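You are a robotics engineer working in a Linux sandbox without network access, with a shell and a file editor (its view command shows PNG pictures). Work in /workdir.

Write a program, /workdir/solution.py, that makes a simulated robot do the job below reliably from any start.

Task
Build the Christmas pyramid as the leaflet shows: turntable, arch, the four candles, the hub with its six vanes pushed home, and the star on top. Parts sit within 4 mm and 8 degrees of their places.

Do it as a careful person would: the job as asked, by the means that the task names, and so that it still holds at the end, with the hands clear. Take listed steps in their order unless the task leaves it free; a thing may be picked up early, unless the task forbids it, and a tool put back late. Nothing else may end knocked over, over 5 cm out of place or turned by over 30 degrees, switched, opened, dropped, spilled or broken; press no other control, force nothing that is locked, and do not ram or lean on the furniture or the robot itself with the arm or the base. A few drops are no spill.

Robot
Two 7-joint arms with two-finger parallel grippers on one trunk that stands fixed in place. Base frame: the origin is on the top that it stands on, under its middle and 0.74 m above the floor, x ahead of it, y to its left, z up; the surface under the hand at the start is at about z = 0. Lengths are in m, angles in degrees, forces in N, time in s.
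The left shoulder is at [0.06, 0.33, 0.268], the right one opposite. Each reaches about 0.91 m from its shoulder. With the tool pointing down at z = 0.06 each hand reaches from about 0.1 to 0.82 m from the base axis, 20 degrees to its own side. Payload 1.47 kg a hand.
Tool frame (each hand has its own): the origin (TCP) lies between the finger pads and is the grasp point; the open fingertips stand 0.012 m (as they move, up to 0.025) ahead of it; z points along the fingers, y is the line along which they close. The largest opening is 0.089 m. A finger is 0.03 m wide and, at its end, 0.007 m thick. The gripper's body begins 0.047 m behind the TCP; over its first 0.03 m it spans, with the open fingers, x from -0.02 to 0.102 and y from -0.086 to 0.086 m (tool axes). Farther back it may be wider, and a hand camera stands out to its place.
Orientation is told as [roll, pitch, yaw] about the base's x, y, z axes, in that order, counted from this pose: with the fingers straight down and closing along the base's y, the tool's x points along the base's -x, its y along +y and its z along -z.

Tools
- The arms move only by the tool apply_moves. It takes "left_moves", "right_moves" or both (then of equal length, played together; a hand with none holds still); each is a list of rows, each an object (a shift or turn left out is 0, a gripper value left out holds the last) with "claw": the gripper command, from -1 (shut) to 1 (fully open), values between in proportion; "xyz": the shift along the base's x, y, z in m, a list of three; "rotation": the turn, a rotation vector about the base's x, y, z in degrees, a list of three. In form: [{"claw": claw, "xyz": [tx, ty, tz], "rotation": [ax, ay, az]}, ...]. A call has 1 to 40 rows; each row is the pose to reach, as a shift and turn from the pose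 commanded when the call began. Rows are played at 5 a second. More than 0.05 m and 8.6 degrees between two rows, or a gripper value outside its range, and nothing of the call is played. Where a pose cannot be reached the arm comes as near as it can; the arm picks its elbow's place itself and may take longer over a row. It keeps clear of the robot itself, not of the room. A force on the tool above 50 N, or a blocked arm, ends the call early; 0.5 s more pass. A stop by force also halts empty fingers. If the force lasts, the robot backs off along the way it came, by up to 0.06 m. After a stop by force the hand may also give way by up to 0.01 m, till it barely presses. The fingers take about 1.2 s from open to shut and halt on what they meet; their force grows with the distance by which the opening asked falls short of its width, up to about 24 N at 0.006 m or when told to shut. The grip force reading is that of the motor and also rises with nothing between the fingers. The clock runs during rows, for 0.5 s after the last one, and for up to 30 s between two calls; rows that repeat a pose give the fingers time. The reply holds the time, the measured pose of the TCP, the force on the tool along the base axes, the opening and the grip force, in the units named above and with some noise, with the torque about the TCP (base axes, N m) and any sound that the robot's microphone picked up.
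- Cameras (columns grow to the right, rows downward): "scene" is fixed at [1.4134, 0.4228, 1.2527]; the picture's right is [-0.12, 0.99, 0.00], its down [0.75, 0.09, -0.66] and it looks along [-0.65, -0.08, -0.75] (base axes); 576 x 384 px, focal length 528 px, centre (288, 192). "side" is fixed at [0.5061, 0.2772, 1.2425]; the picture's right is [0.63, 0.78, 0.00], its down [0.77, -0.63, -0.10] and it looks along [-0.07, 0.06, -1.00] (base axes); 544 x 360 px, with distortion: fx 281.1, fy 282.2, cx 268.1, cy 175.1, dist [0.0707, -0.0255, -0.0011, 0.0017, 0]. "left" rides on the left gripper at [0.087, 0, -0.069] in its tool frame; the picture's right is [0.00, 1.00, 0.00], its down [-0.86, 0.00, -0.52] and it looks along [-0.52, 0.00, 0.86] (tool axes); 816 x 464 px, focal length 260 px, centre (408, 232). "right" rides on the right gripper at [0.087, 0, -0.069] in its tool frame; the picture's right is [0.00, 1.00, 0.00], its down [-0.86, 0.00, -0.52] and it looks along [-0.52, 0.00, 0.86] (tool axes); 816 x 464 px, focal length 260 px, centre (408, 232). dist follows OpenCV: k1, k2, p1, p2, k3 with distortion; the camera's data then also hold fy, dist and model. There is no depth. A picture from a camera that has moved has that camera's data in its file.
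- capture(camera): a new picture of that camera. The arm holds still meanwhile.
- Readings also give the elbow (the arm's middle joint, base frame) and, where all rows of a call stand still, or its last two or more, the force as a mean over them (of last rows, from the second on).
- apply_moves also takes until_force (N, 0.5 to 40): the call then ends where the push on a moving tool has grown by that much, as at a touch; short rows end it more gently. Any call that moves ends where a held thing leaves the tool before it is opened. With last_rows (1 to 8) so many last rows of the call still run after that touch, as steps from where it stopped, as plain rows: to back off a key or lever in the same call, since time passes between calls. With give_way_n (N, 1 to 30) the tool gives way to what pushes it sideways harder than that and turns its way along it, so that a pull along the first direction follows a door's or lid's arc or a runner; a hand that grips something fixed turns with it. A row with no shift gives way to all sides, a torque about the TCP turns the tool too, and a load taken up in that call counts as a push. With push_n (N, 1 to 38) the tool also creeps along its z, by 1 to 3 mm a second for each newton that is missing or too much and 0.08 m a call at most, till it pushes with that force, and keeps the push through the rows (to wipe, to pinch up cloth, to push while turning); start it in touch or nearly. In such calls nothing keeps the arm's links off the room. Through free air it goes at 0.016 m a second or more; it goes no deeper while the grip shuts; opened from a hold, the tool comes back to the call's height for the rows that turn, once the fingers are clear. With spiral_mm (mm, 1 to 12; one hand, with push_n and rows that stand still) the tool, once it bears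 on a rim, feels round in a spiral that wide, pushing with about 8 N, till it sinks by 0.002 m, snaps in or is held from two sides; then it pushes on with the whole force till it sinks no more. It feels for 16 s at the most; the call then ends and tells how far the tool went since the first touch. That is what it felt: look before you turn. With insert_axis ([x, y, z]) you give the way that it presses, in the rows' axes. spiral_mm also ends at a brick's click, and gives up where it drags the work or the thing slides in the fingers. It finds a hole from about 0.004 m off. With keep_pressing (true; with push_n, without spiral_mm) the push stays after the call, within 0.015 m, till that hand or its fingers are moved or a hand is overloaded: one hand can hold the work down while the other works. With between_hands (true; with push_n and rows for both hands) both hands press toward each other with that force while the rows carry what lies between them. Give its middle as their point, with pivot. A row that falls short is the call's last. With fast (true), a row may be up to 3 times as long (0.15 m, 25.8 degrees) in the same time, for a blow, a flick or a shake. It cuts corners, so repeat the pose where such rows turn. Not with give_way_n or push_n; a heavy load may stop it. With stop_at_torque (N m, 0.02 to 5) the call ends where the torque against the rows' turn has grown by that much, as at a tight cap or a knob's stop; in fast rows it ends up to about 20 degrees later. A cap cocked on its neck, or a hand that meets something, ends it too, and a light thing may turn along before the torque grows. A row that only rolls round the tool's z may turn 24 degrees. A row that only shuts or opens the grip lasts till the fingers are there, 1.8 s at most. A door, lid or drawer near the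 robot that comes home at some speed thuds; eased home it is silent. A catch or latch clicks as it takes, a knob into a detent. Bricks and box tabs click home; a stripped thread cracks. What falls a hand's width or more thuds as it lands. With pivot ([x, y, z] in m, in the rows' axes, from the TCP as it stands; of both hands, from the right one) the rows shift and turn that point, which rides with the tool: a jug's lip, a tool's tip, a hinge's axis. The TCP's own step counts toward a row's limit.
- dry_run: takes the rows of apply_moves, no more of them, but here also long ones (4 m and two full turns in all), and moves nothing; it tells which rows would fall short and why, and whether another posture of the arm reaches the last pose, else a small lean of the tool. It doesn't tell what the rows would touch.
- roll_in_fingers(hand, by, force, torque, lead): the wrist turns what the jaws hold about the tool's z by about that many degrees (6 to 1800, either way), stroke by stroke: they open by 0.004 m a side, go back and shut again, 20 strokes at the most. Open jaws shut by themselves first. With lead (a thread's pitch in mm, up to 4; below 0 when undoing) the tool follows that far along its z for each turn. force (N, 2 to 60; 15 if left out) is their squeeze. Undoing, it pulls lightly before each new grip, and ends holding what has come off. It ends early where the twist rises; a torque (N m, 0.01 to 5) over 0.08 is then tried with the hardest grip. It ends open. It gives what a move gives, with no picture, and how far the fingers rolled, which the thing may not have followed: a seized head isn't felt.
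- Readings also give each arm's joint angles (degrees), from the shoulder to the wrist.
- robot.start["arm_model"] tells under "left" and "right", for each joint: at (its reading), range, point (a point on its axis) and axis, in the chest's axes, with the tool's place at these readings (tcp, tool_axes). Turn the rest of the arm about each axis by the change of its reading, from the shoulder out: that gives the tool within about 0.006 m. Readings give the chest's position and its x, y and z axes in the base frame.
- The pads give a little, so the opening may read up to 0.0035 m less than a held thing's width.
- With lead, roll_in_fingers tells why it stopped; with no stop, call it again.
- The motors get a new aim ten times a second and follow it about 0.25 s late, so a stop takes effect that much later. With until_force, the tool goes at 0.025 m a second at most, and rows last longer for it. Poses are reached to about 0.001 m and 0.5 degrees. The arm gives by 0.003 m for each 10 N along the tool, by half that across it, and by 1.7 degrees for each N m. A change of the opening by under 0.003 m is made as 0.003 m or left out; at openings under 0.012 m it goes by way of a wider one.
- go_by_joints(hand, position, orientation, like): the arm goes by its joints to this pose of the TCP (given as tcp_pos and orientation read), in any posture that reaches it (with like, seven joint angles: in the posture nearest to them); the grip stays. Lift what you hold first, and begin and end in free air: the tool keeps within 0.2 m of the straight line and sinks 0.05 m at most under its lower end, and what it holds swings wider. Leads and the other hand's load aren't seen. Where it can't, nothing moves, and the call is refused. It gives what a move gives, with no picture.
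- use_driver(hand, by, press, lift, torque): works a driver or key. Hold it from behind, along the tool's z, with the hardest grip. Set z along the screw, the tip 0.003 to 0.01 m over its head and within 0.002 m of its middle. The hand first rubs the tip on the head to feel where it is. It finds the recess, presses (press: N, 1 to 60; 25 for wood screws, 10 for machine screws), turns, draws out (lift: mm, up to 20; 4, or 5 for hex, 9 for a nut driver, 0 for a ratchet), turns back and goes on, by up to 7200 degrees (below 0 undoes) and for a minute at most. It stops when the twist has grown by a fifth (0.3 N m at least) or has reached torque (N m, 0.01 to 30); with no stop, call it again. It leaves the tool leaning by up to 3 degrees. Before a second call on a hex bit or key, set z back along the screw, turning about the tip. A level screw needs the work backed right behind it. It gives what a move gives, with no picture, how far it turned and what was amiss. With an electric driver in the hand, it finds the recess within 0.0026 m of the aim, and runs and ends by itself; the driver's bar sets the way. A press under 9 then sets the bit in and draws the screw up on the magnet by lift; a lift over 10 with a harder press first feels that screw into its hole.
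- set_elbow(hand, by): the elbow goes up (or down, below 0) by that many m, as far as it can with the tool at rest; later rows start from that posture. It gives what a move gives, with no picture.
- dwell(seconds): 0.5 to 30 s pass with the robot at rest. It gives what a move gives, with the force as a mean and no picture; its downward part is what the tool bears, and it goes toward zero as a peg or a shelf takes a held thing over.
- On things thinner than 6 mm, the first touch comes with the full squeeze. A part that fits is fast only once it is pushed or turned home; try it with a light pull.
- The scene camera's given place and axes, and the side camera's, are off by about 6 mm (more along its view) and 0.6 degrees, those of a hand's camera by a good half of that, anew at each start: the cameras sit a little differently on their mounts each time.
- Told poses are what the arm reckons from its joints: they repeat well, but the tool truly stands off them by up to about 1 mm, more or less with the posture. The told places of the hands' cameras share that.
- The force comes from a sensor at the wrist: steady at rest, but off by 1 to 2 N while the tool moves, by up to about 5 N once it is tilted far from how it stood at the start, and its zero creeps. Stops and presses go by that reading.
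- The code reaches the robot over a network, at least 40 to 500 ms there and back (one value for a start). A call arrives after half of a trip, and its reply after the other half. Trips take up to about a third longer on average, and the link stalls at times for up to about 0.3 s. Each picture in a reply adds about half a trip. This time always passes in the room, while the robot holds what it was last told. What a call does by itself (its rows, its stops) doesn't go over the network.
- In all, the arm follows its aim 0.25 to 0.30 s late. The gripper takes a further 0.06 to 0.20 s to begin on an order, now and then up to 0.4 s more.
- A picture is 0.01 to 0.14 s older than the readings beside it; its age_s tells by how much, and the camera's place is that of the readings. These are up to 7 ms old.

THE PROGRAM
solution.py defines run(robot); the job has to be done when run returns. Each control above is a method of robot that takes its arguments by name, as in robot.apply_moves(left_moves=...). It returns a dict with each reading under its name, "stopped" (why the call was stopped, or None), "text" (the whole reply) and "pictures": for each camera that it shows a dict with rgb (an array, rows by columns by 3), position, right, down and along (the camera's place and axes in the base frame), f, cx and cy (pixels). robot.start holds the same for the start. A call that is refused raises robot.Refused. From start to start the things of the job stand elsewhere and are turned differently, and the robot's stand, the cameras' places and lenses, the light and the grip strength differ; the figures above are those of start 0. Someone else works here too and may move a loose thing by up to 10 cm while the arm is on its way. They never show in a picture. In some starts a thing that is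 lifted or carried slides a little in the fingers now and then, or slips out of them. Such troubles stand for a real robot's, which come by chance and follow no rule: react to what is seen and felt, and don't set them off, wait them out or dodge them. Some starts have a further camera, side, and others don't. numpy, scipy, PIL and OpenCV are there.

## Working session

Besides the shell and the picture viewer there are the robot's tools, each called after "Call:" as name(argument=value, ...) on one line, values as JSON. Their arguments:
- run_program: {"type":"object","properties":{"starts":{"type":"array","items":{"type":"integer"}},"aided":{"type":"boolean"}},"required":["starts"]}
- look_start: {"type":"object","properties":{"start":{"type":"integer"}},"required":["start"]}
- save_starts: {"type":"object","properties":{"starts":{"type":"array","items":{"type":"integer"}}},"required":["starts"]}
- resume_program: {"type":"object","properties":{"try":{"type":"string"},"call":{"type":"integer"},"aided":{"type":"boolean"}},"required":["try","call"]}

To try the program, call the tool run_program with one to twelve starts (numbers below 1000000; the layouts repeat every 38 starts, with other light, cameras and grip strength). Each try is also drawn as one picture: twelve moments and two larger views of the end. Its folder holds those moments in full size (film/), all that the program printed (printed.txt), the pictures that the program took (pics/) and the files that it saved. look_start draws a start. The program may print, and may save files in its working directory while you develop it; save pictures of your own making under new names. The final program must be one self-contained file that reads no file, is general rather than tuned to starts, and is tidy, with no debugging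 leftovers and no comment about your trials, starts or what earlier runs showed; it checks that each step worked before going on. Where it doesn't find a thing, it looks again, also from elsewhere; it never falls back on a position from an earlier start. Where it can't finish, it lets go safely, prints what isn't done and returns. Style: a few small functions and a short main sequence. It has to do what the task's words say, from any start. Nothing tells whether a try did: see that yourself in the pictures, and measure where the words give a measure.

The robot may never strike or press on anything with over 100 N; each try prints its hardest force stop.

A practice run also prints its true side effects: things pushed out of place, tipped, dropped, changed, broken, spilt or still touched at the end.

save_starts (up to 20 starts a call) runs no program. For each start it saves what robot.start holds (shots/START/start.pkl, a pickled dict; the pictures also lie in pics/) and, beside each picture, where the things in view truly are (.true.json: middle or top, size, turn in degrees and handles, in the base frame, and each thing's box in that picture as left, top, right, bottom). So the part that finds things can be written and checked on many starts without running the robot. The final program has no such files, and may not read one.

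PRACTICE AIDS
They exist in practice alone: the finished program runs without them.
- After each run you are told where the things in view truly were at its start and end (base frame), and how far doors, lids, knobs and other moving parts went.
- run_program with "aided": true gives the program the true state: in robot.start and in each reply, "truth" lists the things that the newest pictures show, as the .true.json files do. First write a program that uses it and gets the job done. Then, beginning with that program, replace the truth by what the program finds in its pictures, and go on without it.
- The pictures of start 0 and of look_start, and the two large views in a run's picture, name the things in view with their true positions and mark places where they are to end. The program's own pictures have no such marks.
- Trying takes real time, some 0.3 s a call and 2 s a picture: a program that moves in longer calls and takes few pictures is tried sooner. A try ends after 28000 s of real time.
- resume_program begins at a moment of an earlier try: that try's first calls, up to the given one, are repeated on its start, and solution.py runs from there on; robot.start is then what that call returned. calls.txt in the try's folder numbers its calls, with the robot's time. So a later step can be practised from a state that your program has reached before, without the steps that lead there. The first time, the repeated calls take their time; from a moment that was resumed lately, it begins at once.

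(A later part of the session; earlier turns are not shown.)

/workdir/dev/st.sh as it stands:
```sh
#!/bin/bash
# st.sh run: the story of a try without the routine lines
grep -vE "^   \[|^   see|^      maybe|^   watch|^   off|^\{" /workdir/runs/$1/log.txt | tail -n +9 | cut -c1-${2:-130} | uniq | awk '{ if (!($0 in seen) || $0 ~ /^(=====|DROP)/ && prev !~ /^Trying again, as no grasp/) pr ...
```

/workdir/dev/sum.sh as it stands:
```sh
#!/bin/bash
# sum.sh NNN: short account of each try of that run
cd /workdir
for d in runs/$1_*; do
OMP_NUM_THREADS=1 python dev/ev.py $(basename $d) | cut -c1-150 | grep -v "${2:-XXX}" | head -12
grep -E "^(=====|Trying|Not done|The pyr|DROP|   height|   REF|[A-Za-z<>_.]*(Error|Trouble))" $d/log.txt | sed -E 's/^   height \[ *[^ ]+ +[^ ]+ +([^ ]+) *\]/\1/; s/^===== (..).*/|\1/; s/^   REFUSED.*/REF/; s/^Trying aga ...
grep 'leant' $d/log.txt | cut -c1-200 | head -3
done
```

Call:
run_program(starts=[1002,1003,1006,1009,1011,1012,1013,1016], aided=true)

```text
start 1002: the program ran to its end; ended at 1608 s after 712 calls; force stops 0; side effects: none; picture: runs/037_start1002/film.png
truly, at the start (base frame, m): pyramid turntable middle [0.096, 0.178, 0.098], turned -114.0 degrees; pyramid arch middle [0.152, 0.122, 0.094], turned 73.0 degrees; pyramid hub middle [0.327, -0.006, 0.019], turned 25.0 degrees; pyramid star middle [0.606, 0.18, 0.026], turned -159.0 degrees; pyramid vane middle [0.679, 0.293, 0.055], turned -55.0 degrees; pyramid vane middle [0.729, 0.327, 0.055], turned -55.0 degrees; pyramid vane middle [0.778, 0.361, 0.055], turned -55.0 degrees; pyramid vane middle [0.651, 0.334, 0.055], turned -55.0 degrees; pyramid vane middle [0.7, 0.368, 0.055], turned -55.0 degrees; pyramid vane middle [0.75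, 0.402, 0.055], turned -55.0 degrees; pyramid candle middle [0.527, 0.376, 0.049], turned 37.0 degrees; pyramid candle middle [0.561, 0.401, 0.049], turned 37.0 degrees; pyramid candle middle [0.594, 0.426, 0.049], turned 37.0 degrees; pyramid candle middle [0.628, 0.451, 0.049], turned 37.0 degrees; leaflet middle [0.53, 0.709, 0.133], turned 31.0 degrees; candle block middle [0.577, 0.414, 0.012], turned 37.0 degrees
truly, at the end (base frame, m): pyramid turntable middle [0.399, 0.237, 0.12], turned -41.0 degrees; pyramid arch middle [0.4, 0.237, 0.102], turned 45.0 degrees; pyramid hub middle [0.399, 0.237, 0.217], turned 30.0 degrees; pyramid star middle [0.399, 0.237, 0.25], turned 150.0 degrees; pyramid vane middle [0.351, 0.265, 0.211], turned 150.0 degrees; pyramid vane middle [0.35, 0.209, 0.21], turned -151.0 degrees; pyramid vane middle [0.399, 0.181, 0.211], turned -91.0 degrees; pyramid vane middle [0.637, 0.355, 0.055], turned -64.0 degrees; pyramid vane middle [0.449, 0.265, 0.213], turned 29.0 degrees; pyramid vane middle [0.699, 0.429, 0.014], turned -41.0 degrees; pyramid candle middle [0.481, 0.237, 0.057], turned -45.0 degrees; pyramid candle middle [0.4, 0.156, 0.057], turned -15.0 degrees; pyramid candle middle [0.4, 0.318, 0.057], turned 165.0 degrees; pyramid candle middle [0.319, 0.237, 0.057], turned 45.0 degrees; leaflet middle [0.53, 0.709, 0.133], turned 31.0 degrees

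start 1003: the program ran to its end; ended at 774 s after 361 calls; force stops 0; side effects: none; picture: runs/037_start1003/film.png
truly, at the start (base frame, m): pyramid turntable middle [0.101, 0.138, 0.098], turned 69.0 degrees; pyramid arch middle [0.174, 0.103, 0.094], turned 53.0 degrees; pyramid hub middle [0.348, -0.05, 0.019], turned 40.0 degrees; pyramid star middle [0.263, -0.115, 0.026], turned -145.0 degrees; pyramid vane middle [0.68, 0.307, 0.055], turned -20.0 degrees; pyramid vane middle [0.7, 0.363, 0.055], turned -20.0 degrees; pyramid vane middle [0.721, 0.42, 0.055], turned -20.0 degrees; pyramid vane middle [0.633, 0.324, 0.055], turned -20.0 degrees; pyramid vane middle [0.653, 0.38, 0.055], turned -20.0 degrees; pyramid vane middle [0.674, 0.437, 0.055], turned -20.0 degrees; pyramid candle middle [0.512, 0.401, 0.049], turned 57.0 degrees; pyramid candle middle [0.535, 0.436, 0.049], turned 57.0 degrees; pyramid candle middle [0.559, 0.471, 0.049], turned 57.0 degrees; pyramid candle middle [0.582, 0.506, 0.049], turned 57.0 degrees; leaflet middle [0.478, 0.677, 0.133], turned 54.0 degrees; candle block middle [0.547, 0.453, 0.012], turned 57.0 degrees
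truly, at the end (base frame, m): pyramid turntable middle [0.4, 0.237, 0.12], turned 165.0 degrees; pyramid arch middle [0.4, 0.237, 0.102], turned 45.0 degrees; pyramid hub middle [0.4, 0.237, 0.217], turned 75.0 degrees; pyramid star middle [0.4, 0.237, 0.25], turned -105.0 degrees; pyramid vane middle [0.68, 0.307, 0.055], turned -20.0 degrees; pyramid vane middle [0.7, 0.363, 0.055], turned -20.0 degrees; pyramid vane middle [0.721, 0.42, 0.055], turned -20.0 degrees; pyramid vane middle [0.633, 0.324, 0.055], turned -20.0 degrees; pyramid vane middle [0.653, 0.38, 0.055], turned -20.0 degrees; pyramid vane middle [0.674, 0.437, 0.055], turned -20.0 degrees; pyramid candle middle [0.319, 0.238, 0.057], turned 32.0 degrees; pyramid candle middle [0.4, 0.318, 0.057], turned 105.0 degrees; pyramid candle middle [0.48, 0.237, 0.057], turned 81.0 degrees; pyramid candle middle [0.399, 0.156, 0.057], turned 131.0 degrees; leaflet middle [0.478, 0.677, 0.133], turned 54.0 degrees

start 1006: the program ran to its end; ended at 851 s after 388 calls; force stops 0; side effects: none; picture: runs/037_start1006/film.png
truly, at the start (base frame, m): pyramid turntable middle [0.156, 0.214, 0.098], turned 137.0 degrees; pyramid arch middle [0.171, 0.069, 0.094], turned 32.0 degrees; pyramid hub middle [0.429, 0.014, 0.019], turned 44.0 degrees; pyramid star middle [0.344, -0.05, 0.026], turned -12.0 degrees; pyramid vane middle [0.597, 0.299, 0.055], turned -51.0 degrees; pyramid vane middle [0.644, 0.336, 0.055], turned -51.0 degrees; pyramid vane middle [0.691, 0.374, 0.055], turned -51.0 degrees; pyramid vane middle [0.566, 0.338, 0.055], turned -51.0 degrees; pyramid vane middle [0.612, 0.375, 0.055], turned -51.0 degrees; pyramid vane middle [0.659, 0.413, 0.055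], turned -51.0 degrees; pyramid candle middle [0.514, 0.425, 0.049], turned 49.0 degrees; pyramid candle middle [0.542, 0.456, 0.049], turned 49.0 degrees; pyramid candle middle [0.569, 0.488, 0.049], turned 49.0 degrees; pyramid candle middle [0.597, 0.52, 0.049], turned 49.0 degrees; leaflet middle [0.422, 0.621, 0.133], turned 34.0 degrees; pyramid base middle [0.4, 0.237, 0.019], turned 45.0 degrees
truly, at the end (base frame, m): pyramid turntable middle [0.4, 0.237, 0.12], turned -135.0 degrees; pyramid arch middle [0.4, 0.237, 0.102], turned 45.0 degrees; pyramid hub middle [0.4, 0.237, 0.217], turned 75.0 degrees; pyramid star middle [0.4, 0.237, 0.25], turned 15.0 degrees; pyramid vane middle [0.597, 0.299, 0.055], turned -51.0 degrees; pyramid vane middle [0.644, 0.336, 0.055], turned -51.0 degrees; pyramid vane middle [0.691, 0.374, 0.055], turned -51.0 degrees; pyramid vane middle [0.566, 0.338, 0.055], turned -51.0 degrees; pyramid vane middle [0.612, 0.375, 0.055], turned -51.0 degrees; pyramid vane middle [0.659, 0.413, 0.055], turned -51.0 degrees; pyramid candle middle [0.4, 0.318, 0.057], turned 19.0 degrees; pyramid candle middle [0.4, 0.156, 0.057], turned -80.0 degrees; pyramid candle middle [0.481, 0.237, 0.057], turned -15.0 degrees; pyramid candle middle [0.318, 0.237, 0.057], turned 165.0 degrees; leaflet middle [0.422, 0.621, 0.133], turned 34.0 degrees

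start 1009: the program ran to its end; ended at 986 s after 437 calls; force stops 0; side effects: none; picture: runs/037_start1009/film.png
truly, at the start (base frame, m): pyramid turntable middle [0.221, 0.109, 0.11], turned -142.0 degrees; pyramid arch middle [0.155, 0.175, 0.094], turned 15.0 degrees; pyramid hub middle [0.332, 0.0, 0.019], turned 14.0 degrees; pyramid star middle [0.238, -0.073, 0.026], turned 117.0 degrees; pyramid vane middle [0.685, 0.296, 0.055], turned -31.0 degrees; pyramid vane middle [0.716, 0.348, 0.055], turned -31.0 degrees; pyramid vane middle [0.748, 0.399, 0.055], turned -31.0 degrees; pyramid vane middle [0.643, 0.322, 0.055], turned -31.0 degrees; pyramid vane middle [0.674, 0.373, 0.055], turned -31.0 degrees; pyramid vane middle [0.705, 0.425, 0.055], turned -31.0 degrees; pyramid candle middle [0.435, 0.414, 0.049], turned 70.0 degrees; pyramid candle middle [0.45, 0.454, 0.049], turned 70.0 degrees; pyramid candle middle [0.465, 0.493, 0.049], turned 70.0 degrees; pyramid candle middle [0.479, 0.533, 0.049], turned 70.0 degrees; candle block middle [0.457, 0.474, 0.012], turned 70.0 degrees; leaflet middle [0.283, 0.652, 0.133], turned 38.0 degrees
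truly, at the end (base frame, m): pyramid turntable middle [0.399, 0.237, 0.12], turned -135.0 degrees; pyramid arch middle [0.4, 0.238, 0.102], turned 45.0 degrees; pyramid hub middle [0.399, 0.237, 0.217], turned 75.0 degrees; pyramid star middle [0.399, 0.237, 0.25], turned -165.0 degrees; pyramid vane middle [0.685, 0.296, 0.055], turned -31.0 degrees; pyramid vane middle [0.716, 0.348, 0.055], turned -31.0 degrees; pyramid vane middle [0.748, 0.399, 0.055], turned -31.0 degrees; pyramid vane middle [0.643, 0.322, 0.055], turned -31.0 degrees; pyramid vane middle [0.674, 0.373, 0.055], turned -31.0 degrees; pyramid vane middle [0.705, 0.425, 0.055], turned -31.0 degrees; pyramid candle middle [0.4, 0.318, 0.057], turned -160.0 degrees; pyramid candle middle [0.4, 0.156, 0.057], turned -15.0 degrees; pyramid candle middle [0.481, 0.237, 0.057], turned 98.0 degrees; pyramid candle middle [0.319, 0.237, 0.057], turned -11.0 degrees; leaflet middle [0.283, 0.653, 0.133], turned 38.0 degrees; candle block middle [0.457, 0.473, 0.012], turned 70.0 degrees

start 1011: the program ran to its end; ended at 1518 s after 706 calls; force stops 0; side effects: none; picture: runs/037_start1011/film.png
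truly, at the start (base frame, m): pyramid turntable middle [0.123, 0.189, 0.098], turned 58.0 degrees; pyramid arch middle [0.141, 0.071, 0.094], turned 45.0 degrees; pyramid hub middle [0.392, -0.016, 0.019], turned 22.0 degrees; pyramid star middle [0.29, 0.005, 0.026], turned -144.0 degrees; pyramid vane middle [0.612, 0.213, 0.055], turned -54.0 degrees; pyramid vane middle [0.66, 0.248, 0.055], turned -54.0 degrees; pyramid vane middle [0.709, 0.283, 0.055], turned -54.0 degrees; pyramid vane middle [0.582, 0.253, 0.055], turned -54.0 degrees; pyramid vane middle [0.631, 0.288, 0.055], turned -54.0 degrees; pyramid vane middle [0.679, 0.324, 0.055], turned -54.0 degrees; pyramid candle middle [0.529, 0.379, 0.049], turned 44.0 degrees; pyramid candle middle [0.559, 0.409, 0.049], turned 44.0 degrees; pyramid candle middle [0.589, 0.438, 0.049], turned 44.0 degrees; pyramid candle middle [0.619, 0.468, 0.049], turned 44.0 degrees; leaflet middle [0.367, 0.516, 0.133], turned 46.0 degrees; pyramid base middle [0.364, 0.201, 0.019], turned 45.0 degrees
truly, at the end (base frame, m): pyramid turntable middle [0.364, 0.201, 0.12], turned 166.0 degrees; pyramid arch middle [0.364, 0.201, 0.102], turned 45.0 degrees; pyramid hub middle [0.364, 0.201, 0.217], turned 139.0 degrees; pyramid star middle [0.365, 0.2, 0.25], turned -101.0 degrees; pyramid vane middle [0.792, 0.409, 0.014], turned -180.0 degrees; pyramid vane middle [0.311, 0.183, 0.212], turned -161.0 degrees; pyramid vane middle [0.417, 0.219, 0.212], turned 18.0 degrees; pyramid vane middle [0.322, 0.238, 0.213], turned 139.0 degrees; pyramid vane middle [0.407, 0.164, 0.21], turned -41.0 degrees; pyramid vane middle [0.353, 0.146, 0.21], turned -101.0 degrees; pyramid candle middle [0.364, 0.121, 0.057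], turned -15.0 degrees; pyramid candle middle [0.445, 0.201, 0.057], turned -14.0 degrees; pyramid candle middle [0.364, 0.282, 0.057], turned 166.0 degrees; pyramid candle middle [0.283, 0.201, 0.057], turned 75.0 degrees; leaflet middle [0.367, 0.516, 0.133], turned 46.0 degrees

start 1012: the program ran to its end; ended at 1013 s after 519 calls; force stops 0; side effects: none; picture: runs/037_start1012/film.png
truly, at the start (base frame, m): pyramid turntable middle [0.116, 0.175, 0.098], turned 52.0 degrees; pyramid arch middle [0.235, 0.109, 0.094], turned 43.0 degrees; pyramid hub middle [0.363, -0.049, 0.019], turned 33.0 degrees; pyramid star middle [0.057, 0.07, 0.026], turned 91.0 degrees; pyramid vane middle [0.65, 0.28, 0.055], turned -43.0 degrees; pyramid vane middle [0.691, 0.323, 0.055], turned -43.0 degrees; pyramid vane middle [0.733, 0.367, 0.055], turned -43.0 degrees; pyramid vane middle [0.614, 0.314, 0.055], turned -43.0 degrees; pyramid vane middle [0.655, 0.358, 0.055], turned -43.0 degrees; pyramid vane middle [0.696, 0.401, 0.055], turned -43.0 degrees; pyramid candle middle [0.471, 0.373, 0.049], turned 67.0 degrees; pyramid candle middle [0.488, 0.411, 0.049], turned 67.0 degrees; pyramid candle middle [0.504, 0.45, 0.049], turned 67.0 degrees; pyramid candle middle [0.521, 0.489, 0.049], turned 67.0 degrees; parts board middle [0.266, 0.076, 0.015], turned 43.0 degrees; pyramid base middle [0.4, 0.237, 0.019], turned 45.0 degrees
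truly, at the end (base frame, m): pyramid turntable middle [0.4, 0.237, 0.12], turned -15.0 degrees; pyramid arch middle [0.399, 0.237, 0.102], turned 45.0 degrees; pyramid hub middle [0.4, 0.237, 0.217], turned 75.0 degrees; pyramid star middle [0.4, 0.237, 0.25], turned 15.0 degrees; pyramid vane middle [0.65, 0.28, 0.055], turned -43.0 degrees; pyramid vane middle [0.691, 0.323, 0.055], turned -43.0 degrees; pyramid vane middle [0.733, 0.367, 0.055], turned -43.0 degrees; pyramid vane middle [0.614, 0.314, 0.055], turned -43.0 degrees; pyramid vane middle [0.655, 0.358, 0.055], turned -43.0 degrees; pyramid vane middle [0.696, 0.401, 0.055], turned -43.0 degrees; pyramid candle middle [0.4, 0.318, 0.057], turned 91.0 degrees; pyramid candle middle [0.319, 0.238, 0.057], turned -48.0 degrees; pyramid candle middle [0.399, 0.156, 0.057], turned -45.0 degrees; pyramid candle middle [0.481, 0.237, 0.057], turned -15.0 degrees; leaflet middle [0.41, 0.723, 0.133], turned 34.0 degrees; candle block middle [0.496, 0.431, 0.012], turned 67.0 degrees

start 1013: the program ran to its end; ended at 890 s after 426 calls; force stops 0; side effects: none; picture: runs/037_start1013/film.png
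truly, at the start (base frame, m): pyramid turntable middle [0.195, 0.044, 0.112], turned 54.0 degrees; pyramid arch middle [0.13, 0.091, 0.094], turned 54.0 degrees; pyramid hub middle [0.303, -0.035, 0.019], turned 34.0 degrees; pyramid star middle [0.281, -0.12, 0.026], turned -118.0 degrees; pyramid vane middle [0.651, 0.244, 0.055], turned -49.0 degrees; pyramid vane middle [0.696, 0.284, 0.055], turned -49.0 degrees; pyramid vane middle [0.741, 0.323, 0.055], turned -49.0 degrees; pyramid vane middle [0.618, 0.282, 0.055], turned -49.0 degrees; pyramid vane middle [0.663, 0.322, 0.055], turned -49.0 degrees; pyramid vane middle [0.708, 0.361, 0.055], turned -49.0 degrees; pyramid candle middle [0.489, 0.397, 0.049], turned 15.0 degrees; pyramid candle middle [0.53, 0.408, 0.049], turned 15.0 degrees; pyramid candle middle [0.57, 0.419, 0.049], turned 15.0 degrees; pyramid candle middle [0.611, 0.431, 0.049], turned 15.0 degrees; leaflet middle [0.382, 0.612, 0.133], turned 46.0 degrees; candle block middle [0.55, 0.414, 0.012], turned 15.0 degrees
truly, at the end (base frame, m): pyramid turntable middle [0.364, 0.201, 0.12], turned 75.0 degrees; pyramid arch middle [0.357, 0.396, 0.009], turned -178.0 degrees; pyramid hub middle [0.364, 0.201, 0.217], turned 45.0 degrees; pyramid star middle [0.364, 0.201, 0.25], turned -75.0 degrees; pyramid vane middle [0.651, 0.244, 0.055], turned -49.0 degrees; pyramid vane middle [0.696, 0.284, 0.055], turned -49.0 degrees; pyramid vane middle [0.741, 0.323, 0.055], turned -49.0 degrees; pyramid vane middle [0.618, 0.282, 0.055], turned -49.0 degrees; pyramid vane middle [0.663, 0.322, 0.055], turned -49.0 degrees; pyramid vane middle [0.708, 0.361, 0.055], turned -49.0 degrees; pyramid candle middle [0.283, 0.202, 0.057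], turned -75.0 degrees; pyramid candle middle [0.364, 0.283, 0.057], turned 15.0 degrees; pyramid candle middle [0.364, 0.121, 0.057], turned -77.0 degrees; pyramid candle middle [0.445, 0.202, 0.057], turned 33.0 degrees; leaflet middle [0.398, 0.613, 0.133], turned 50.0 degrees

start 1016: the program ran to its end; ended at 1551 s after 695 calls; force stops 0; side effects: none; picture: runs/037_start1016/film.png
truly, at the start (base frame, m): pyramid turntable middle [0.289, -0.118, 0.098], turned 140.0 degrees; pyramid arch middle [0.133, 0.198, 0.094], turned 47.0 degrees; pyramid hub middle [0.259, 0.081, 0.019], turned 56.0 degrees; pyramid star middle [0.509, 0.137, 0.026], turned 55.0 degrees; pyramid vane middle [0.592, 0.284, 0.055], turned -67.0 degrees; pyramid vane middle [0.647, 0.307, 0.055], turned -67.0 degrees; pyramid vane middle [0.702, 0.33, 0.055], turned -67.0 degrees; pyramid vane middle [0.572, 0.33, 0.055], turned -67.0 degrees; pyramid vane middle [0.628, 0.353, 0.055], turned -67.0 degrees; pyramid vane middle [0.683, 0.377, 0.055], turned -67.0 degrees; pyramid candle middle [0.445, 0.446, 0.049], turned 35.0 degrees; pyramid candle middle [0.479, 0.47, 0.049], turned 35.0 degrees; pyramid candle middle [0.514, 0.494, 0.049], turned 35.0 degrees; pyramid candle middle [0.548, 0.518, 0.049], turned 35.0 degrees; leaflet middle [0.357, 0.606, 0.133], turned 37.0 degrees; candle block middle [0.497, 0.482, 0.012], turned 35.0 degrees
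truly, at the end (base frame, m): pyramid turntable middle [0.4, 0.237, 0.12], turned 79.0 degrees; pyramid arch middle [0.4, 0.237, 0.102], turned 45.0 degrees; pyramid hub middle [0.4, 0.237, 0.217], turned 150.0 degrees; pyramid star middle [0.4, 0.237, 0.25], turned 89.0 degrees; pyramid vane middle [0.399, 0.181, 0.211], turned -91.0 degrees; pyramid vane middle [0.448, 0.208, 0.211], turned -31.0 degrees; pyramid vane middle [0.449, 0.264, 0.212], turned 29.0 degrees; pyramid vane middle [0.351, 0.209, 0.212], turned -151.0 degrees; pyramid vane middle [0.352, 0.265, 0.212], turned 149.0 degrees; pyramid vane middle [0.538, 0.64, 0.037], turned 131.0 degrees; pyramid candle middle [0.318, 0.237, 0.057], turned 15.0 degrees; pyramid candle middle [0.4, 0.317, 0.057], turned 165.0 degrees; pyramid candle middle [0.4, 0.156, 0.057], turned -15.0 degrees; pyramid candle middle [0.481, 0.237, 0.057], turned 105.0 degrees; leaflet middle [0.357, 0.606, 0.133], turned 37.0 degrees; candle block middle [0.497, 0.482, 0.012], turned 35.0 degrees
```

```bash
cd /workdir; dev/sum.sh 037 2>&1 | cut -c1-1200
```

```text
== 037_start1002
  [212] left EMPTY at [728.3 429.1 167.3] apply_moves t 411.2
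  [246] left EMPTY at [318.1 510.8 390.1] apply_moves t 511.8
  [262] left EMPTY at [701.4 373.2 128.8] apply_moves t 543.9
  [295] left vane in hand [-8.5  0.6 35.6] -> [-7.4 -1.  34. ] tilt 145 capture tcp [434.4 361.2 217.1]
  [323] left EMPTY at [650.6 337.5 130.4] apply_moves t 668.6
  [347] left EMPTY at [317.6 510.6 390.3] apply_moves t 734.5
  [382] left EMPTY at [635.3 475.3 287. ] apply_moves t 821.1
  [442] left vane in hand [-1.3  1.3 34.1] -> [-1.3 -1.3 34.5] tilt 145 capture tcp [442.5 360.2 213.2]
  [506] left EMPTY at [317.6 510.6 390.7] apply_moves t 1077.2
  [523] rack moved [712. 350.  13.] -> [699. 362.  13.] yaw 26.0
  [576] left EMPTY at [317.8 510.1 390.3] apply_moves t 1263.5
|tu -0.5 |ar 1.0 |ca 0.3 |ca 0.3 |ca -0.1 |ca -0.3 |hu -0.2 |va DROP vane [728.4 430.9  89.1] !vane slipped out of the fingers. |va !left hand can't get there. |va DROP vane [698.9 370.9  51.0] !vane slipped out of the fingers. |va 1.8 |va DROP vane [649.6 336.9  52.7] !vane slipped out of the fingers. |va !vane could not be taken from where it was. |va DROP vane [638.8 476.8 209.7] !vane slipped out of the fingers. |va -0.1 |va 0.4 |va 0.4 |va !left hand can't get there. |va !left hand can't get there. |va !vane gone. |va !vane rack gone. |va !left hand can't get there. |va !left hand can't get there. |va !vane slipped out of the fingers. |va !vane could not be taken from where it was. |va !left hand can't get there. |va !vane could not be taken from where it was. |st -0.4 The pyramid is built. 

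== 037_start1003
  [33] turntable moved [101. 138.  98.] -> [-40. 136.  98.] yaw 17.0
  [34] left EMPTY at [-31.9 153.3 310.8] apply_moves t 86.1
  [83] left EMPTY at [175.3 102.3 253. ] apply_moves t 196.1
  [132] left EMPTY at [592.6 509.3 344. ] apply_moves t 299.5
  [177] left EMPTY at [520.7 429.3 227.5] apply_moves t 395.9
  [272] hub moved [348. -50.  19.] -> [410.  49.  19.] yaw 57.0
  [273] left EMPTY at [409.9  48.5 180.3] apply_moves t 596.7
  [291] left hub in hand [-0.8 -0.7  8.4] -> [-0.3  0.1 14.6] tilt 0 go_by_joints tcp [401.3 155.9 289.6]
  [316] star moved [ 263. -115.   26.] -> [345. -43.  25.] yaw -136.0
  [317] left EMPTY at [346.  -43.1 166.2] apply_moves t 688.4
  [337] left star in hand [-0.1 -1.2 28.1] -> [ 0.  -0.3 30.7] tilt 1 go_by_joints tcp [383.2 241.9 353.7]
|tu DROP turntable [-44.6 122.2 139.1 ] !turntable slipped out of the fingers. |tu -0.2 |ar DROP arch [176.0 102.6  86.1] !arch slipped out of the fingers. |ar 0.4 |ca DROP candle [591.1 507.8 279.5] !candle slipped out of the fingers. |ca -0.8 |ca DROP candle [520.8 427.8 162.9] !candle slipped out of the fingers. |ca REF -1.2 |ca 0.3 |ca -0.2 |hu DROP hub [410.6  47.9 153.4] !hub slipped out of the fingers. |hu -0.3 |st DROP star [346.1 -43.1 112.3] !star slipped out of the fingers. |st 0.1 The pyramid is built. 

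== 037_start1006
  [32] left EMPTY at [164.  210.2 256.6] go_by_joints t 86.3
  [83] arch moved [171.  69.  94.] -> [-27. 211.  74.] yaw -113.0
  [84] left EMPTY at [257.3  49.1 303.7] apply_moves t 191.5
  [84] arch moved [-27. 211.  74.] -> [-46. 242.  53.] yaw -123.0
  [103] arch moved [-48. 240.  52.] -> [-47. 241. 126.] yaw -123.0
  [104] arch moved [-47. 241. 126.] -> [-62. 195. 177.] yaw -123.0
  [105] arch moved [-62. 195. 177.] -> [-47. 242. 127.] yaw -123.0
  [106] arch moved [-47. 242. 127.] -> [-47. 241.  53.] yaw -123.0
  [115] arch moved [-49. 240.  52.] -> [-47. 242. 127.] yaw -123.0
  [116] arch moved [-47. 242. 127.] -> [-47. 242. 388.] yaw -123.0
  [117] arch moved [-47. 242. 388.] -> [ 53. 237. 415.] yaw -104.0
|tu DROP turntable [155.3 214.3  40.2] !turntable slipped out of the fingers. |tu -0.3 |ar DROP arch [250.6   22.5 138.7] !arch slipped out of the fingers. |ar !left arm finds no way. |ar -0.4 |ca DROP candle [522.1  374.5  95.4] !candle slipped out of the fingers. |ca 0.8 |ca DROP candle [541.7  455.8  50.2] !candle slipped out of the fingers. |ca 0.4 |ca 0.2 |ca 0.0 |hu DROP hub [441.9  43.2  88.3] !hub slipped out of the fingers. |hu -0.5 |st DROP star [377.9 -10.6  83.9] !star slipped out of the fingers. |st -0.1 The pyramid is built. 

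== 037_start1009
  [31] turntable moved [221. 109. 110.] -> [257.  96.  97.] yaw -138.0
  [32] right EMPTY at [268.1  95.5 347.6] apply_moves t 77.0
  [32] turntable moved [257.  96.  97.] -> [315.  91.  90.] yaw -135.0
  [84] arch moved [155. 175.  94.] -> [333. 429.  65.] yaw -111.0
  [85] left EMPTY at [204.8 178.9 342.6] apply_moves t 196.3
  [85] arch moved [333. 429.  65.] -> [319. 424.   7.] yaw -121.0
  [109] arch moved [319. 424.   7.] -> [319. 425.  79.] yaw -121.0
  [110] arch moved [319. 425.  79.] -> [334. 437. 118.] yaw -70.0
  [111] arch moved [334. 437. 118.] -> [393. 492. 174.] yaw -82.0
  [112] arch moved [393. 492. 174.] -> [340. 412. 146.] yaw -121.0
  [113] arch moved [340. 412. 146.] -> [320. 424.  80.] yaw -121.0
|tu DROP turntable [268.2  96.1 172.9] !turntable slipped out of the fingers. |tu 0.1 |ar DROP arch [233.1 222.7 183.4] !arch slipped out of the fingers. |ar !left arm was stopped on its way. |ar -0.9 |ca DROP candle [486.0 535.4  90.5] !candle slipped out of the fingers. |ca !candle could not be taken from where it was. |ca DROP candle [464.7 493.1  50.4] !candle slipped out of the fingers. |ca -0.7 |ca 11.8 0.1 |ca !candle gone. |ca -0.4 |ca !candle gone. |ca -0.8 |hu DROP hub [340.3  52.4 203.5] !hub slipped out of the fingers. |hu -0.9 |st DROP star [268.4 -55.7  61.3] !star slipped out of the fingers. |st -0.8 The pyramid is built. 

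   [110 537s/5.8] go_by_j left t=256.8 [344.6 372.9 136.4] [0.0, 4.3, -159.9] F [0.4, 0.1, -0.6] w 12.1 [ 12 -35 -21 163 -18  47  25] the left forearm leant on something, up to 51 N | | | stopped (lef
== 037_start1011
  [213] left EMPTY at [611.2 214.1 173.2] apply_moves t 412.4
  [252] left EMPTY at [665.1 459.3 481.7] apply_moves t 501.1
  [276] left EMPTY at [318.  510.3 390.7] apply_moves t 568.2
  [292] left EMPTY at [706.6 284.6 128.8] apply_moves t 601.9
  [359] left EMPTY at [580.  253.2 128.6] apply_moves t 768.8
  [570] left EMPTY at [318.3 510.4 391. ] apply_moves t 1216.0
  [652] left EMPTY at [317.5 510.6 390.8] apply_moves t 1399.8
  vane radii None
|tu 0.2 |ar 0.2 |ca -0.1 |ca 0.2 |ca 0.2 |ca -0.0 |hu -1.1 |va DROP vane [611.1 214.4  95.3] !vane slipped out of the fingers. |va !left arm finds no way. |va DROP vane [695.2 452.0 410.2] !vane slipped out of the fingers. |va !left hand can't get there. |va DROP vane [707.1 284.6  51.6] !vane slipped out of the fingers. |va !vane could not be taken from where it was. |va DROP vane [579.8 253.3  51.2] !vane slipped out of the fingers. |va -0.1 |va 0.7 |va 0.0 |va !vane could not be taken from where it was. |va 0.2 |va !left hand can't get there. |va !left hand can't get there. |va REF 0.1 |va !left hand can't get there. |va !left hand can't get there. |va !left hand can't get there. |st 0.3 The pyramid is built. 

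== 037_start1012
  [32] turntable moved [116. 175.  98.] -> [120. 178.  98.] yaw 51.0
  [33] left EMPTY at [117.3 172.3 218.8] apply_moves t 80.8
  [33] turntable moved [120. 178.  98.] -> [131. 210.  90.] yaw 49.0
  [72] turntable moved [131. 210.  90.] -> [119. 214.  90.] yaw 46.0
  [74] turntable moved [118. 214.  90.] -> [112. 214.  90.] yaw 45.0
  [75] left EMPTY at [147.2 240.5 158.2] apply_moves t 154.6
  [105] turntable moved [111. 214.  90.] -> [112. 215. 130.] yaw 45.0
  [106] turntable moved [112. 215. 130.] -> [250. 329. 339.] yaw 77.0
  [132] right EMPTY at [234.5 108.4 252.3] apply_moves t 279.7
  [188] left EMPTY at [471.4 372.  114.3] apply_moves t 399.2
  [252] left EMPTY at [500.5 359.2 160.9] apply_moves t 505.0
|tu DROP turntable [117.5 171.7  44.0] !turntable slipped out of the fingers. |tu REF REF REF REF REF REF REF REF REF REF REF REF !left arm finds no way. |tu REF REF REF REF REF REF REF REF REF REF REF REF !left arm finds no way. |tu !turntable did not come between the fingers. |tu REF REF REF REF REF REF REF REF REF REF REF REF !left arm finds no way. |tu -0.0 |ar DROP arch [233.6  108.1  84.7] !arch slipped out of the fingers. |ar 0.1 |ca DROP candle [471.4 371.1  50.1] !candle slipped out of the fingers. |ca 13.0 13.0 12.4 12.2 12.8 12.7 0.0 |ca DROP candle [500.2 358.0  96.3] !candle slipped out of the fingers. |ca !candle could not be taken from where it was. |ca 0.4 |ca 0.3 |ca 11.1 -0.8 |hu DROP hub [386.5 -16.9  85.7] !hub slipped out of the fingers. |hu -0.7 |st DROP star [156.0  53.3  80.6] !star slipped out of the fingers. |st !star could not be taken from where it was. |st -0.2 The pyramid is built. 

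== 037_start1013
  [30] turntable moved [195.  44. 112.] -> [228.  78. 110.] yaw 53.0
  [31] right EMPTY at [229.1  84.7 244.1] apply_moves t 70.3
  [75] arch moved [130.  91.  94.] -> [313. 375.  61.] yaw -125.0
  [76] right EMPTY at [209.3 157.5 298.5] apply_moves t 155.9
  [76] arch moved [313. 375.  61.] -> [354. 397.   9.] yaw -172.0
  [100] arch moved [354. 398.   9.] -> [353. 397.  81.] yaw -172.0
  [100] leaflet moved [382. 612. 133.] -> [394. 609. 133.] yaw 49.0
  [102] arch moved [353. 398.  81.] -> [355. 397.  29.] yaw -172.0
  [103] arch moved [355. 397.  29.] -> [358. 396.   9.] yaw -176.0
  [126] arch moved [358. 396.   9.] -> [357. 396.  81.] yaw -176.0
  [126] leaflet moved [392. 611. 133.] -> [397. 609. 133.] yaw 50.0
|tu DROP turntable [227.5  85.2  68.9] !turntable slipped out of the fingers. |tu 0.1 |ar DROP arch [206.5  156.8 130.3] !arch slipped out of the fingers. |ar !left arm finds no way. |ar !arch gone. |ar !left arm finds no way. |ar !left arm finds no way. |ar !left arm finds no way. |ar !left arm finds no way. |ca DROP candle [610.5 429.6  49.2] !candle slipped out of the fingers. |ca -0.1 |ca DROP candle [569.6 419.8  50.7] !candle slipped out of the fingers. |ca -1.2 |ca 11.6 -0.0 |ca 0.1 |hu !hub gone. |hu DROP hub [376.8  10.6 118.3] !hub slipped out of the fingers. |hu -0.7 |st DROP star [ 279.8 -119.3   36.6] !star slipped out of the fingers. |st -0.2 The pyramid is built. 

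== 037_start1016
  [28] right EMPTY at [400.  236.1 242.4] go_by_joints t 74.7
  [212] left EMPTY at [548.7 629.3 329.9] apply_moves t 420.7
  [244] left EMPTY at [318.1 509.8 390.8] apply_moves t 514.4
  [260] left EMPTY at [626.6 355.7 129.6] apply_moves t 547.8
  [321] left EMPTY at [522.6 382.3 142.5] apply_moves t 671.9
  [380] left EMPTY at [701.4 332.8 129.3] apply_moves t 812.2
  [410] left vane in hand [ 0.1  0.1 35.2] -> [ 0.3 -0.  40.1] tilt 90 go_by_joints tcp [311.4 518.9 390.1]
  [411] left vane in hand [ 0.3 -0.  40.1] -> [-2.4 -0.4 41.4] tilt 145 go_by_joints tcp [445.3 360.6 211.9]
  [442] left vane in hand [-0.2  0.2 34.5] -> [-1.1 -0.5 38.6] tilt 145 go_by_joints tcp [445.3 360.6 212.2]
  [472] left vane in hand [ 3.8 -0.4 34.2] -> [ 3.6 -0.6 39.5] tilt 90 go_by_joints tcp [295.4 538.  390.5]
  [498] left EMPTY at [318.2 510.9 391. ] apply_moves t 1058.1
|tu !turntable slipped out of the fingers. |ar -0.4 |ca 0.0 |ca 0.2 |ca -0.2 |ca -0.6 |hu -0.2 |va DROP vane [548.9 627.8 252.2] !vane slipped out of the fingers. |va !left hand can't get there. |va DROP vane [626.8 355.7   51.7] !vane slipped out of the fingers. |va 1.2 |va DROP vane [504.4 381.7  66.5] !vane slipped out of the fingers. |va !vane did not come between the fingers. |va DROP vane [700.9  332.6  51.0] !vane slipped out of the fingers. |va 1.0 |va 0.9 |va 2.0 |va !left hand can't get there. |va !left hand can't get there. |va !vane could not be taken from where it was. |va !vane could not be taken from where it was. |va !left hand can't get there. |va !left hand can't get there. |va !vane could not be taken from where it was. |va 0.5 |va !left hand can't get there. |st 0.3 The pyramid is built. 
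```

```bash
cd /workdir && dev/st.sh 037_start1002 150 | sed -n '/DROP vane/,$p' | head -120
```

```text
DROP vane [728.42 430.91  89.11]
Trying again, as the vane slipped out of the fingers.
find vane [  728.33   430.11 -9999.  ] 0.0 0 4
find vane [604.05 470.59   1.49] -40.3 26 8
===== vane
nothing suits
Trying again, as the left hand can't get there.
===== vane
choose vane left 146 pitch 0 grip 0 pad [ 0. 10.] 4
DROP vane [698.93 370.95  51.05]
find vane [700.97 371.41  13.02] 36.3 16 4
===== vane
choose vane left 147 pitch 0 grip 0 pad [ 0. 10.] 4
   height [-0.81 -1.06  1.85]
   seated [-0.17  0.12  1.69] [ 0.2  -0.04 -0.51]
===== vane
choose vane left 133 pitch 0 grip 0 pad [ 0. 10.] 4
DROP vane [649.67 336.92  52.79]
find vane [692.34 420.78  15.02] -123.7 48 4
===== vane
Trying again, as the vane could not be taken from where it was.
find vane [677.55 439.64   5.14] -123.1 86 4
===== vane
choose vane left 145 pitch 10 grip 0 pad [ 0. 10.] 10
DROP vane [638.81 476.87 209.78]
find vane [705.48 472.8    1.53] 32.0 162 4
===== vane
choose vane left 406 pitch 70 grip 1 pad [12.   22.35] 36
   height [ 0.57 -0.54 -0.12]
   seated [0.06 0.25 0.57] [ 0.41  0.03 -0.13]
===== vane
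   height [0.6  0.66 0.43]
   seated [ 0.17 -0.05  0.74] [ 0.19 -0.    0.03]
===== vane
choose vane left 142 pitch 0 grip 0 pad [ 0. 10.] 4
   height [0.59 0.9  0.43]
   seated [0.26 0.03 0.39] [ 0.36 -0.52  0.05]
===== vane
===== vane
===== vane
choose vane left 418 pitch 70 grip 1 pad [-8.4  18.65] 48
Trying again, as the vane is not where it was.
find vane [601.57 366.26   4.22] 148.3 70 4
      glance vane rack 0.16
===== vane
choose vane left 355 pitch 80 grip 0 pad [ 0.   19.24] 108
      glance vane rack 0.09
Trying again, as the vane rack is not where it was.
find vane rack [698.94 362.15  -0.15] -153.6 514 4
===== vane
===== vane
===== vane
choose vane left 493 pitch 70 grip 0 pad [12.  23.2] 76
find vane [667.28 455.07   1.31] -127.3 91 4
===== vane
find vane [667.36 455.68   2.72] -127.9 88 4
===== vane
===== vane
find vane [667.48 456.52   2.77] 51.5 91 4
===== star
choose star left 43 pitch 0 grip 0 pad [ 0. 10.] 10
   height [-0.13  0.16 -0.4 ]
   seated [ 0.08 -0.26 -0.16] [ 0.18 -0.06 -0.67]
The pyramid is built.
```

```bash
cd /workdir && dev/st.sh 037_start1013 150 | sed -n '/DROP arch/,/DROP candle/p' | head -60; grep -n "^   \[" runs/037_start1013/log.txt | awk -F'[][ ]+' '$2>=88 && $2<=135' | cut -c1-220
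```

```text
DROP arch [206.5  156.81 130.33]
Trying again, as the arch slipped out of the fingers.
find arch [343.5  478.21   7.09] 7.5 265 4
===== arch
choose arch left 390 pitch 90 grip 2 pad [ 0.   19.54] 48
Trying again, as the left arm finds no way.
===== arch
choose arch left 346 pitch 70 grip 2 pad [ 0.   15.45] 108
Trying again, as the arch is not where it was.
find arch [350.65 477.06   7.08] -175.7 406 4
===== arch
choose arch left 436 pitch 50 grip 1 pad [-8.4  19.54] 44
===== arch
choose arch left 378 pitch 60 grip 1 pad [ 0.   23.62] 40
      glance leaflet 0.34
===== arch
choose arch left 446 pitch 40 grip 1 pad [-8.4  19.54] 44
===== arch
choose arch left 394 pitch 70 grip 1 pad [ 0.   23.62] 54
      glance leaflet 0.16
===== candle
choose candle left 42 pitch 0 grip 0 pad [ 0. 10.] 72
DROP candle [610.54 429.69  49.23]
127:   [88 375s/2.0] apply_m right t=178.7 [233.8 104.3 320.2] [-0.1, -0.2, 118.1] F [0.2, 0.4, -0.1] w 88.9  
128:   [89 377s/1.8] capture right
129:   [90 380s/3.3] go_by_j right t=181.4 [257.8 186.1 319.8] [0.3, -0.1, -151.8] F [0.3, 0.3, -0.3] w 88.9 [65 15  5 82 -2 82 42] 
130:   [91 382s/1.7] capture right
143:   [92 405s/12.0] go_by_j right t=194.4 [ 369.1 -385.3  390.4] [0.1, 0.1, 128.2] F [0.2, 0.5, -0.2] w 88.9 [-10 -30   0 118   0  92  42] 
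144:   [93 407s/2.3] apply_m left t=196.2 [318.  510.9 390.7] [0.0, -0.1, -166.6] F [-0.6, -0.4, -0.1] w 27.5  
145:   [94 409s/2.2] go_by_j left t=198.5 [417.8 407.6  86.3] [0.0, 0.1, 97.8] F [-0.5, -0.1, -0.3] w 27.5 [-13  -5   1 149   0  36 -95] 
146:   [95 411s/1.7] capture left
148:   [96 414s/2.1] apply_m left t=201.2 [416.1 407.4  52.2] [0.4, -0.3, 97.8] F [-0.2, -0.6, 0.0] w 27.5  
149:   [97 415s/1.6] capture left
151:   [98 422s/6.4] apply_m left t=206.3 [416.7 407.8  25.2] [0.4, -0.3, 97.8] F [-0.6, -0.6, 0.6] w 27.5  
152:   [99 425s/2.7] apply_m left t=207.5 [416.9 407.9  25.4] [0.8, -0.2, 97.8] F [0.2, -0.4, 0.6] w 12.1  
153:   [100 432s/7.9] apply_m left t=211.3 [415.6 407.5  97.8] [0.8, -0.2, 97.8] F [-0.7, -0.4, -0.8] w 12.1  
155:   [101 442s/4.4] go_by_j left t=214.4 [416.4 408.   98.3] [0.9, -0.2, 97.9] F [-1.2, -0.7, -0.8] w 12.1 [-13  -7   1 148   0  40 -94] 
156:   [102 451s/9.4] apply_m left t=220.3 [417.2 407.4  46.5] [0.6, -0.6, 98.1] F [-0.2, -0.6, -0.6] w 12.1  stopped in row 26 (left hand): the force on the tool changed by as much as was asked; the commanded pose now l
157:   [103 453s/2.2] apply_m left t=221.5 [416.5 407.4  46.8] [0.8, -0.3, 98.1] F [-0.5, -0.4, -0.1] w 27.9  
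158:   [104 456s/3.0] apply_m left t=224.3 [417.3 407.9  91.8] [0.7, -0.3, 98.1] F [-0.4, -0.4, -0.3] w 27.9  
161:   [105 463s/4.1] go_by_j left t=228.5 [418.  402.4 102.5] [0.6, -21.1, 98.0] F [-0.4, -0.4, -0.1] w 27.9 [-11  -5   9 146 -29  46 -62] 
162:   [106 465s/1.9] capture left
165:   [107 468s/2.1] go_by_j left t=230.3 [419.4 403.2 173.7] [0.5, -21.0, 98.1] F [-0.5, -0.6, 0.0] w 27.9 [-10 -14   9 142 -22  57 -70] 
166:   [108 469s/1.3] go_by_j left t=231.4 [419.2 402.9 253.3] [0.5, -21.0, 98.0] F [-0.7, -0.5, -0.1] w 27.9 [-12 -19  11 133 -18  70 -76] 
167:   [109 471s/1.7] go_by_j left t=232.6 [419.  402.4 363.6] [0.5, -21.0, 98.0] F [-0.4, -0.4, 0.0] w 27.9 [-11 -20  10 117 -17  87 -82] 
168:   [110 473s/2.6] go_by_j left t=234.3 [320.7 415.2 319.3] [-0.1, 0.0, 71.9] F [-0.6, -0.5, -0.2] w 27.9 [ -26  -41    5  136    4   84 -130] 
169:   [111 475s/1.8] apply_m left t=236.2 [320.7 415.2 320. ] [-0.1, -0.1, 72.0] F [-0.6, -0.4, 0.0] w 88.9  
170:   [112 477s/1.7] capture left
171:   [113 480s/2.8] go_by_j left t=239.0 [396.3 453.6 320. ] [0.1, -0.1, 162.0] F [-0.5, -0.5, 0.0] w 88.9 [-20 -23   0 125   0  79 -38] 
172:   [114 481s/1.6] capture left
173:   [115 484s/2.4] go_by_j left t=241.5 [357.5 529.6 319.7] [0.1, -0.1, -108.0] F [-0.4, -0.8, -0.1] w 88.9 [-33 -24  -1 125   0  79  38] 
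174:   [116 486s/1.8] capture left
175:   [117 489s/2.9] go_by_j left t=244.2 [281.6 490.5 319.6] [0.1, 0.0, -18.1] F [-0.1, -0.4, -0.2] w 88.9 [-37 -41   1 137   1  84 125] 
176:   [118 490s/1.7] capture left
189:   [119 512s/10.5] apply_m left t=257.2 [282.4 490.5 320.2] [0.1, 0.0, -18.3] F [-0.3, -0.5, 0.0] w 27.5  
190:   [120 516s/3.1] go_by_j left t=259.8 [420.6 396.8  87.5] [0.1, 39.8, -85.7] F [-0.4, -0.5, 0.0] w 27.5 [ -1   4  10 143 -50  56 140] 
191:   [121 517s/1.8] capture left
193:   [122 520s/2.4] apply_m left t=262.4 [420.6 397.2  54. ] [0.1, 39.8, -85.8] F [-0.6, -0.4, 0.2] w 27.5  
194:   [123 522s/1.8] capture left
196:   [124 526s/4.5] apply_m left t=267.2 [421.3 397.9  28.9] [0.1, 39.8, -85.8] F [-0.5, -0.9, 0.7] w 27.5  stopped in row 20 (left hand): the force on the tool changed by as much as was asked; the commanded pose now l
197:   [125 528s/1.8] apply_m left t=268.6 [421.3 397.9  29.1] [0.0, 39.8, -85.8] F [-0.4, -0.7, 0.9] w 12.1  
198:   [126 535s/6.6] apply_m left t=272.6 [420.6 398.2 102.7] [0.2, 39.8, -85.7] F [-0.5, -0.7, -0.2] w 12.1  
200:   [127 540s/3.9] go_by_j left t=275.6 [420.6 398.3 102.5] [-0.4, 39.7, -86.1] F [-0.3, -0.7, -0.2] w 12.1 [ -1   1  10 143 -48  58 137] 
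201:   [128 550s/10.5] apply_m left t=283.4 [421.3 397.6  29.6] [-0.8, 39.5, -86.5] F [0.2, -1.1, -0.1] w 12.1  stopped in row 36 (left hand): the force on the tool changed by as much as was asked; the commanded pose now
202:   [129 552s/1.5] apply_m left t=284.6 [421.2 397.6  29.5] [-0.8, 39.5, -86.5] F [-0.4, -0.7, 0.1] w 27.9  
203:   [130 555s/2.6] apply_m left t=287.2 [423.2 369.1  64.3] [-0.8, 39.5, -86.5] F [-0.4, -0.7, 0.1] w 27.9  
206:   [131 559s/2.9] go_by_j left t=290.0 [423.3 369.4 214.9] [-0.6, 39.5, -86.4] F [-0.3, -0.4, 0.8] w 27.9 [  3 -11  12 135 -36  74 125] 
207:   [132 563s/4.3] go_by_j left t=294.2 [421.6 392.2  90. ] [0.6, -29.7, 93.8] F [-0.2, -0.3, 0.2] w 27.9 [  4  -1   0 145 -41  49 -51] 
208:   [133 566s/2.8] capture left
211:   [134 570s/3.2] apply_m left t=297.4 [422.  389.8  51.9] [1.5, -30.6, 92.9] F [-0.6, -0.4, -0.2] w 27.9  
212:   [135 572s/1.6] capture left
```

```bash
cd /workdir && sed -n '143,202p' runs/037_start1013/log.txt | grep -v "^   \[" | cut -c1-200; ls runs/037_start1013/fit_* | head -40 | xargs -n1 basename | tr '\n' ' '; cat dev/fits.py
```

```text
   see arch 0.92 [341.4 478.    8.7] y8.1 t90.3 e[-1.  -0.2 -0.8]
   see arch 0.90 [341.5 478.3   8.9] y8.1 t90.5 e[-1.   0.1 -0.8]
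Trying again, as the left arm finds no way.
===== arch
choose arch left 346 pitch 70 grip 2 pad [ 0.   15.45] 108
   see arch 0.14 [338.9 472.1  27.2] y14.7 t90.4 e[ 1.7 -3.3 17.7]
Trying again, as the arch is not where it was.
      maybe [356.76 395.31   7.09] 90 998 0.85
      maybe [356.76 395.31   7.09] 90 998 0.85
      maybe [356.76 395.29   7.08] 90 992 0.86
      maybe [356.76 395.29   7.08] 90 992 0.86
      maybe [356.76 395.29   7.08] 90 992 0.86
      maybe [356.76 395.29   7.08] 90 992 0.86
      maybe [356.76 395.29   7.08] 90 992 0.86
      maybe [356.76 395.29   7.08] 90 992 0.86
find arch [350.65 477.06   7.08] -175.7 406 4
   see arch 0.86 [350.7 477.1   7.1] y-175.7 t90.0 e[-1.2 -0.7 -1.9]
===== arch
choose arch left 436 pitch 50 grip 1 pad [-8.4  19.54] 44
   see arch 0.93 [350.8 479.1   9. ] y-175.8 t90.0 e[-1.3  1.3  0. ]
   see arch 0.88 [350.7 479.    9.3] y-175.8 t90.1 e[-1.3  1.2  0.2]
Trying again, as the left arm finds no way.
fit_023.jpg fit_025.jpg fit_043.jpg fit_046.jpg fit_048.jpg fit_055.jpg fit_058.jpg fit_064.jpg fit_068.jpg fit_070.jpg fit_091.jpg fit_095.jpg fit_097.jpg fit_106.jpg fit_118.jpg fit_121.jpg fit_123.jpg fit_133.jpg fit_135.jpg fit_145.jpg fit_147.jpg fit_157.jpg fit_159.jpg fit_170.jpg fit_172.jpg fit_187.jpg fit_196.jpg fit_199.jpg fit_201.jpg fit_209.jpg fit_212.jpg fit_218.jpg fit_221.jpg fit_223.jpg fit_238.jpg fit_241.jpg fit_243.jpg fit_251.jpg fit_254.jpg fit_260.jpg # fits.py run scale x0,y0,x1,y1 cols n...: crops (in camera pixels) of the saved overlays
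import sys,cv2,numpy as np
run,sc,b,cols=sys.argv[1],float(sys.argv[2]),[2*int(x) for x in sys.argv[3].split(',')],int(sys.argv[4]); ims=[]
for n in sys.argv[5:]:
    full=cv2.imread(f'/workdir/runs/{run}/fit_{int(n):03d}.jpg')
    for k in range(0,len(full),928):
        im=cv2.resize(full[k:k+928][b[1]:b[3],b[0]:b[2]],None,fx=sc/2,fy=sc/2,interpolation=cv2.INTER_AREA if sc<2 else cv2.INTER_CUBIC); cv2.putText(im,n,(4,14),0,.5,(0,255,255),1); ims.append(im)
while len(ims)%cols: ims.append(ims[0]*0)
cv2.imwrite('/workdir/tmp/a.png',np.vstack([np.hstack(ims[i:i+cols]) for i in range(0,len(ims),cols)]))
```

```bash
cd /workdir && python dev/fits.py 037_start1013 0.9 0,0,816,464 2 91 95 106 121
```

```text
(no output)
```

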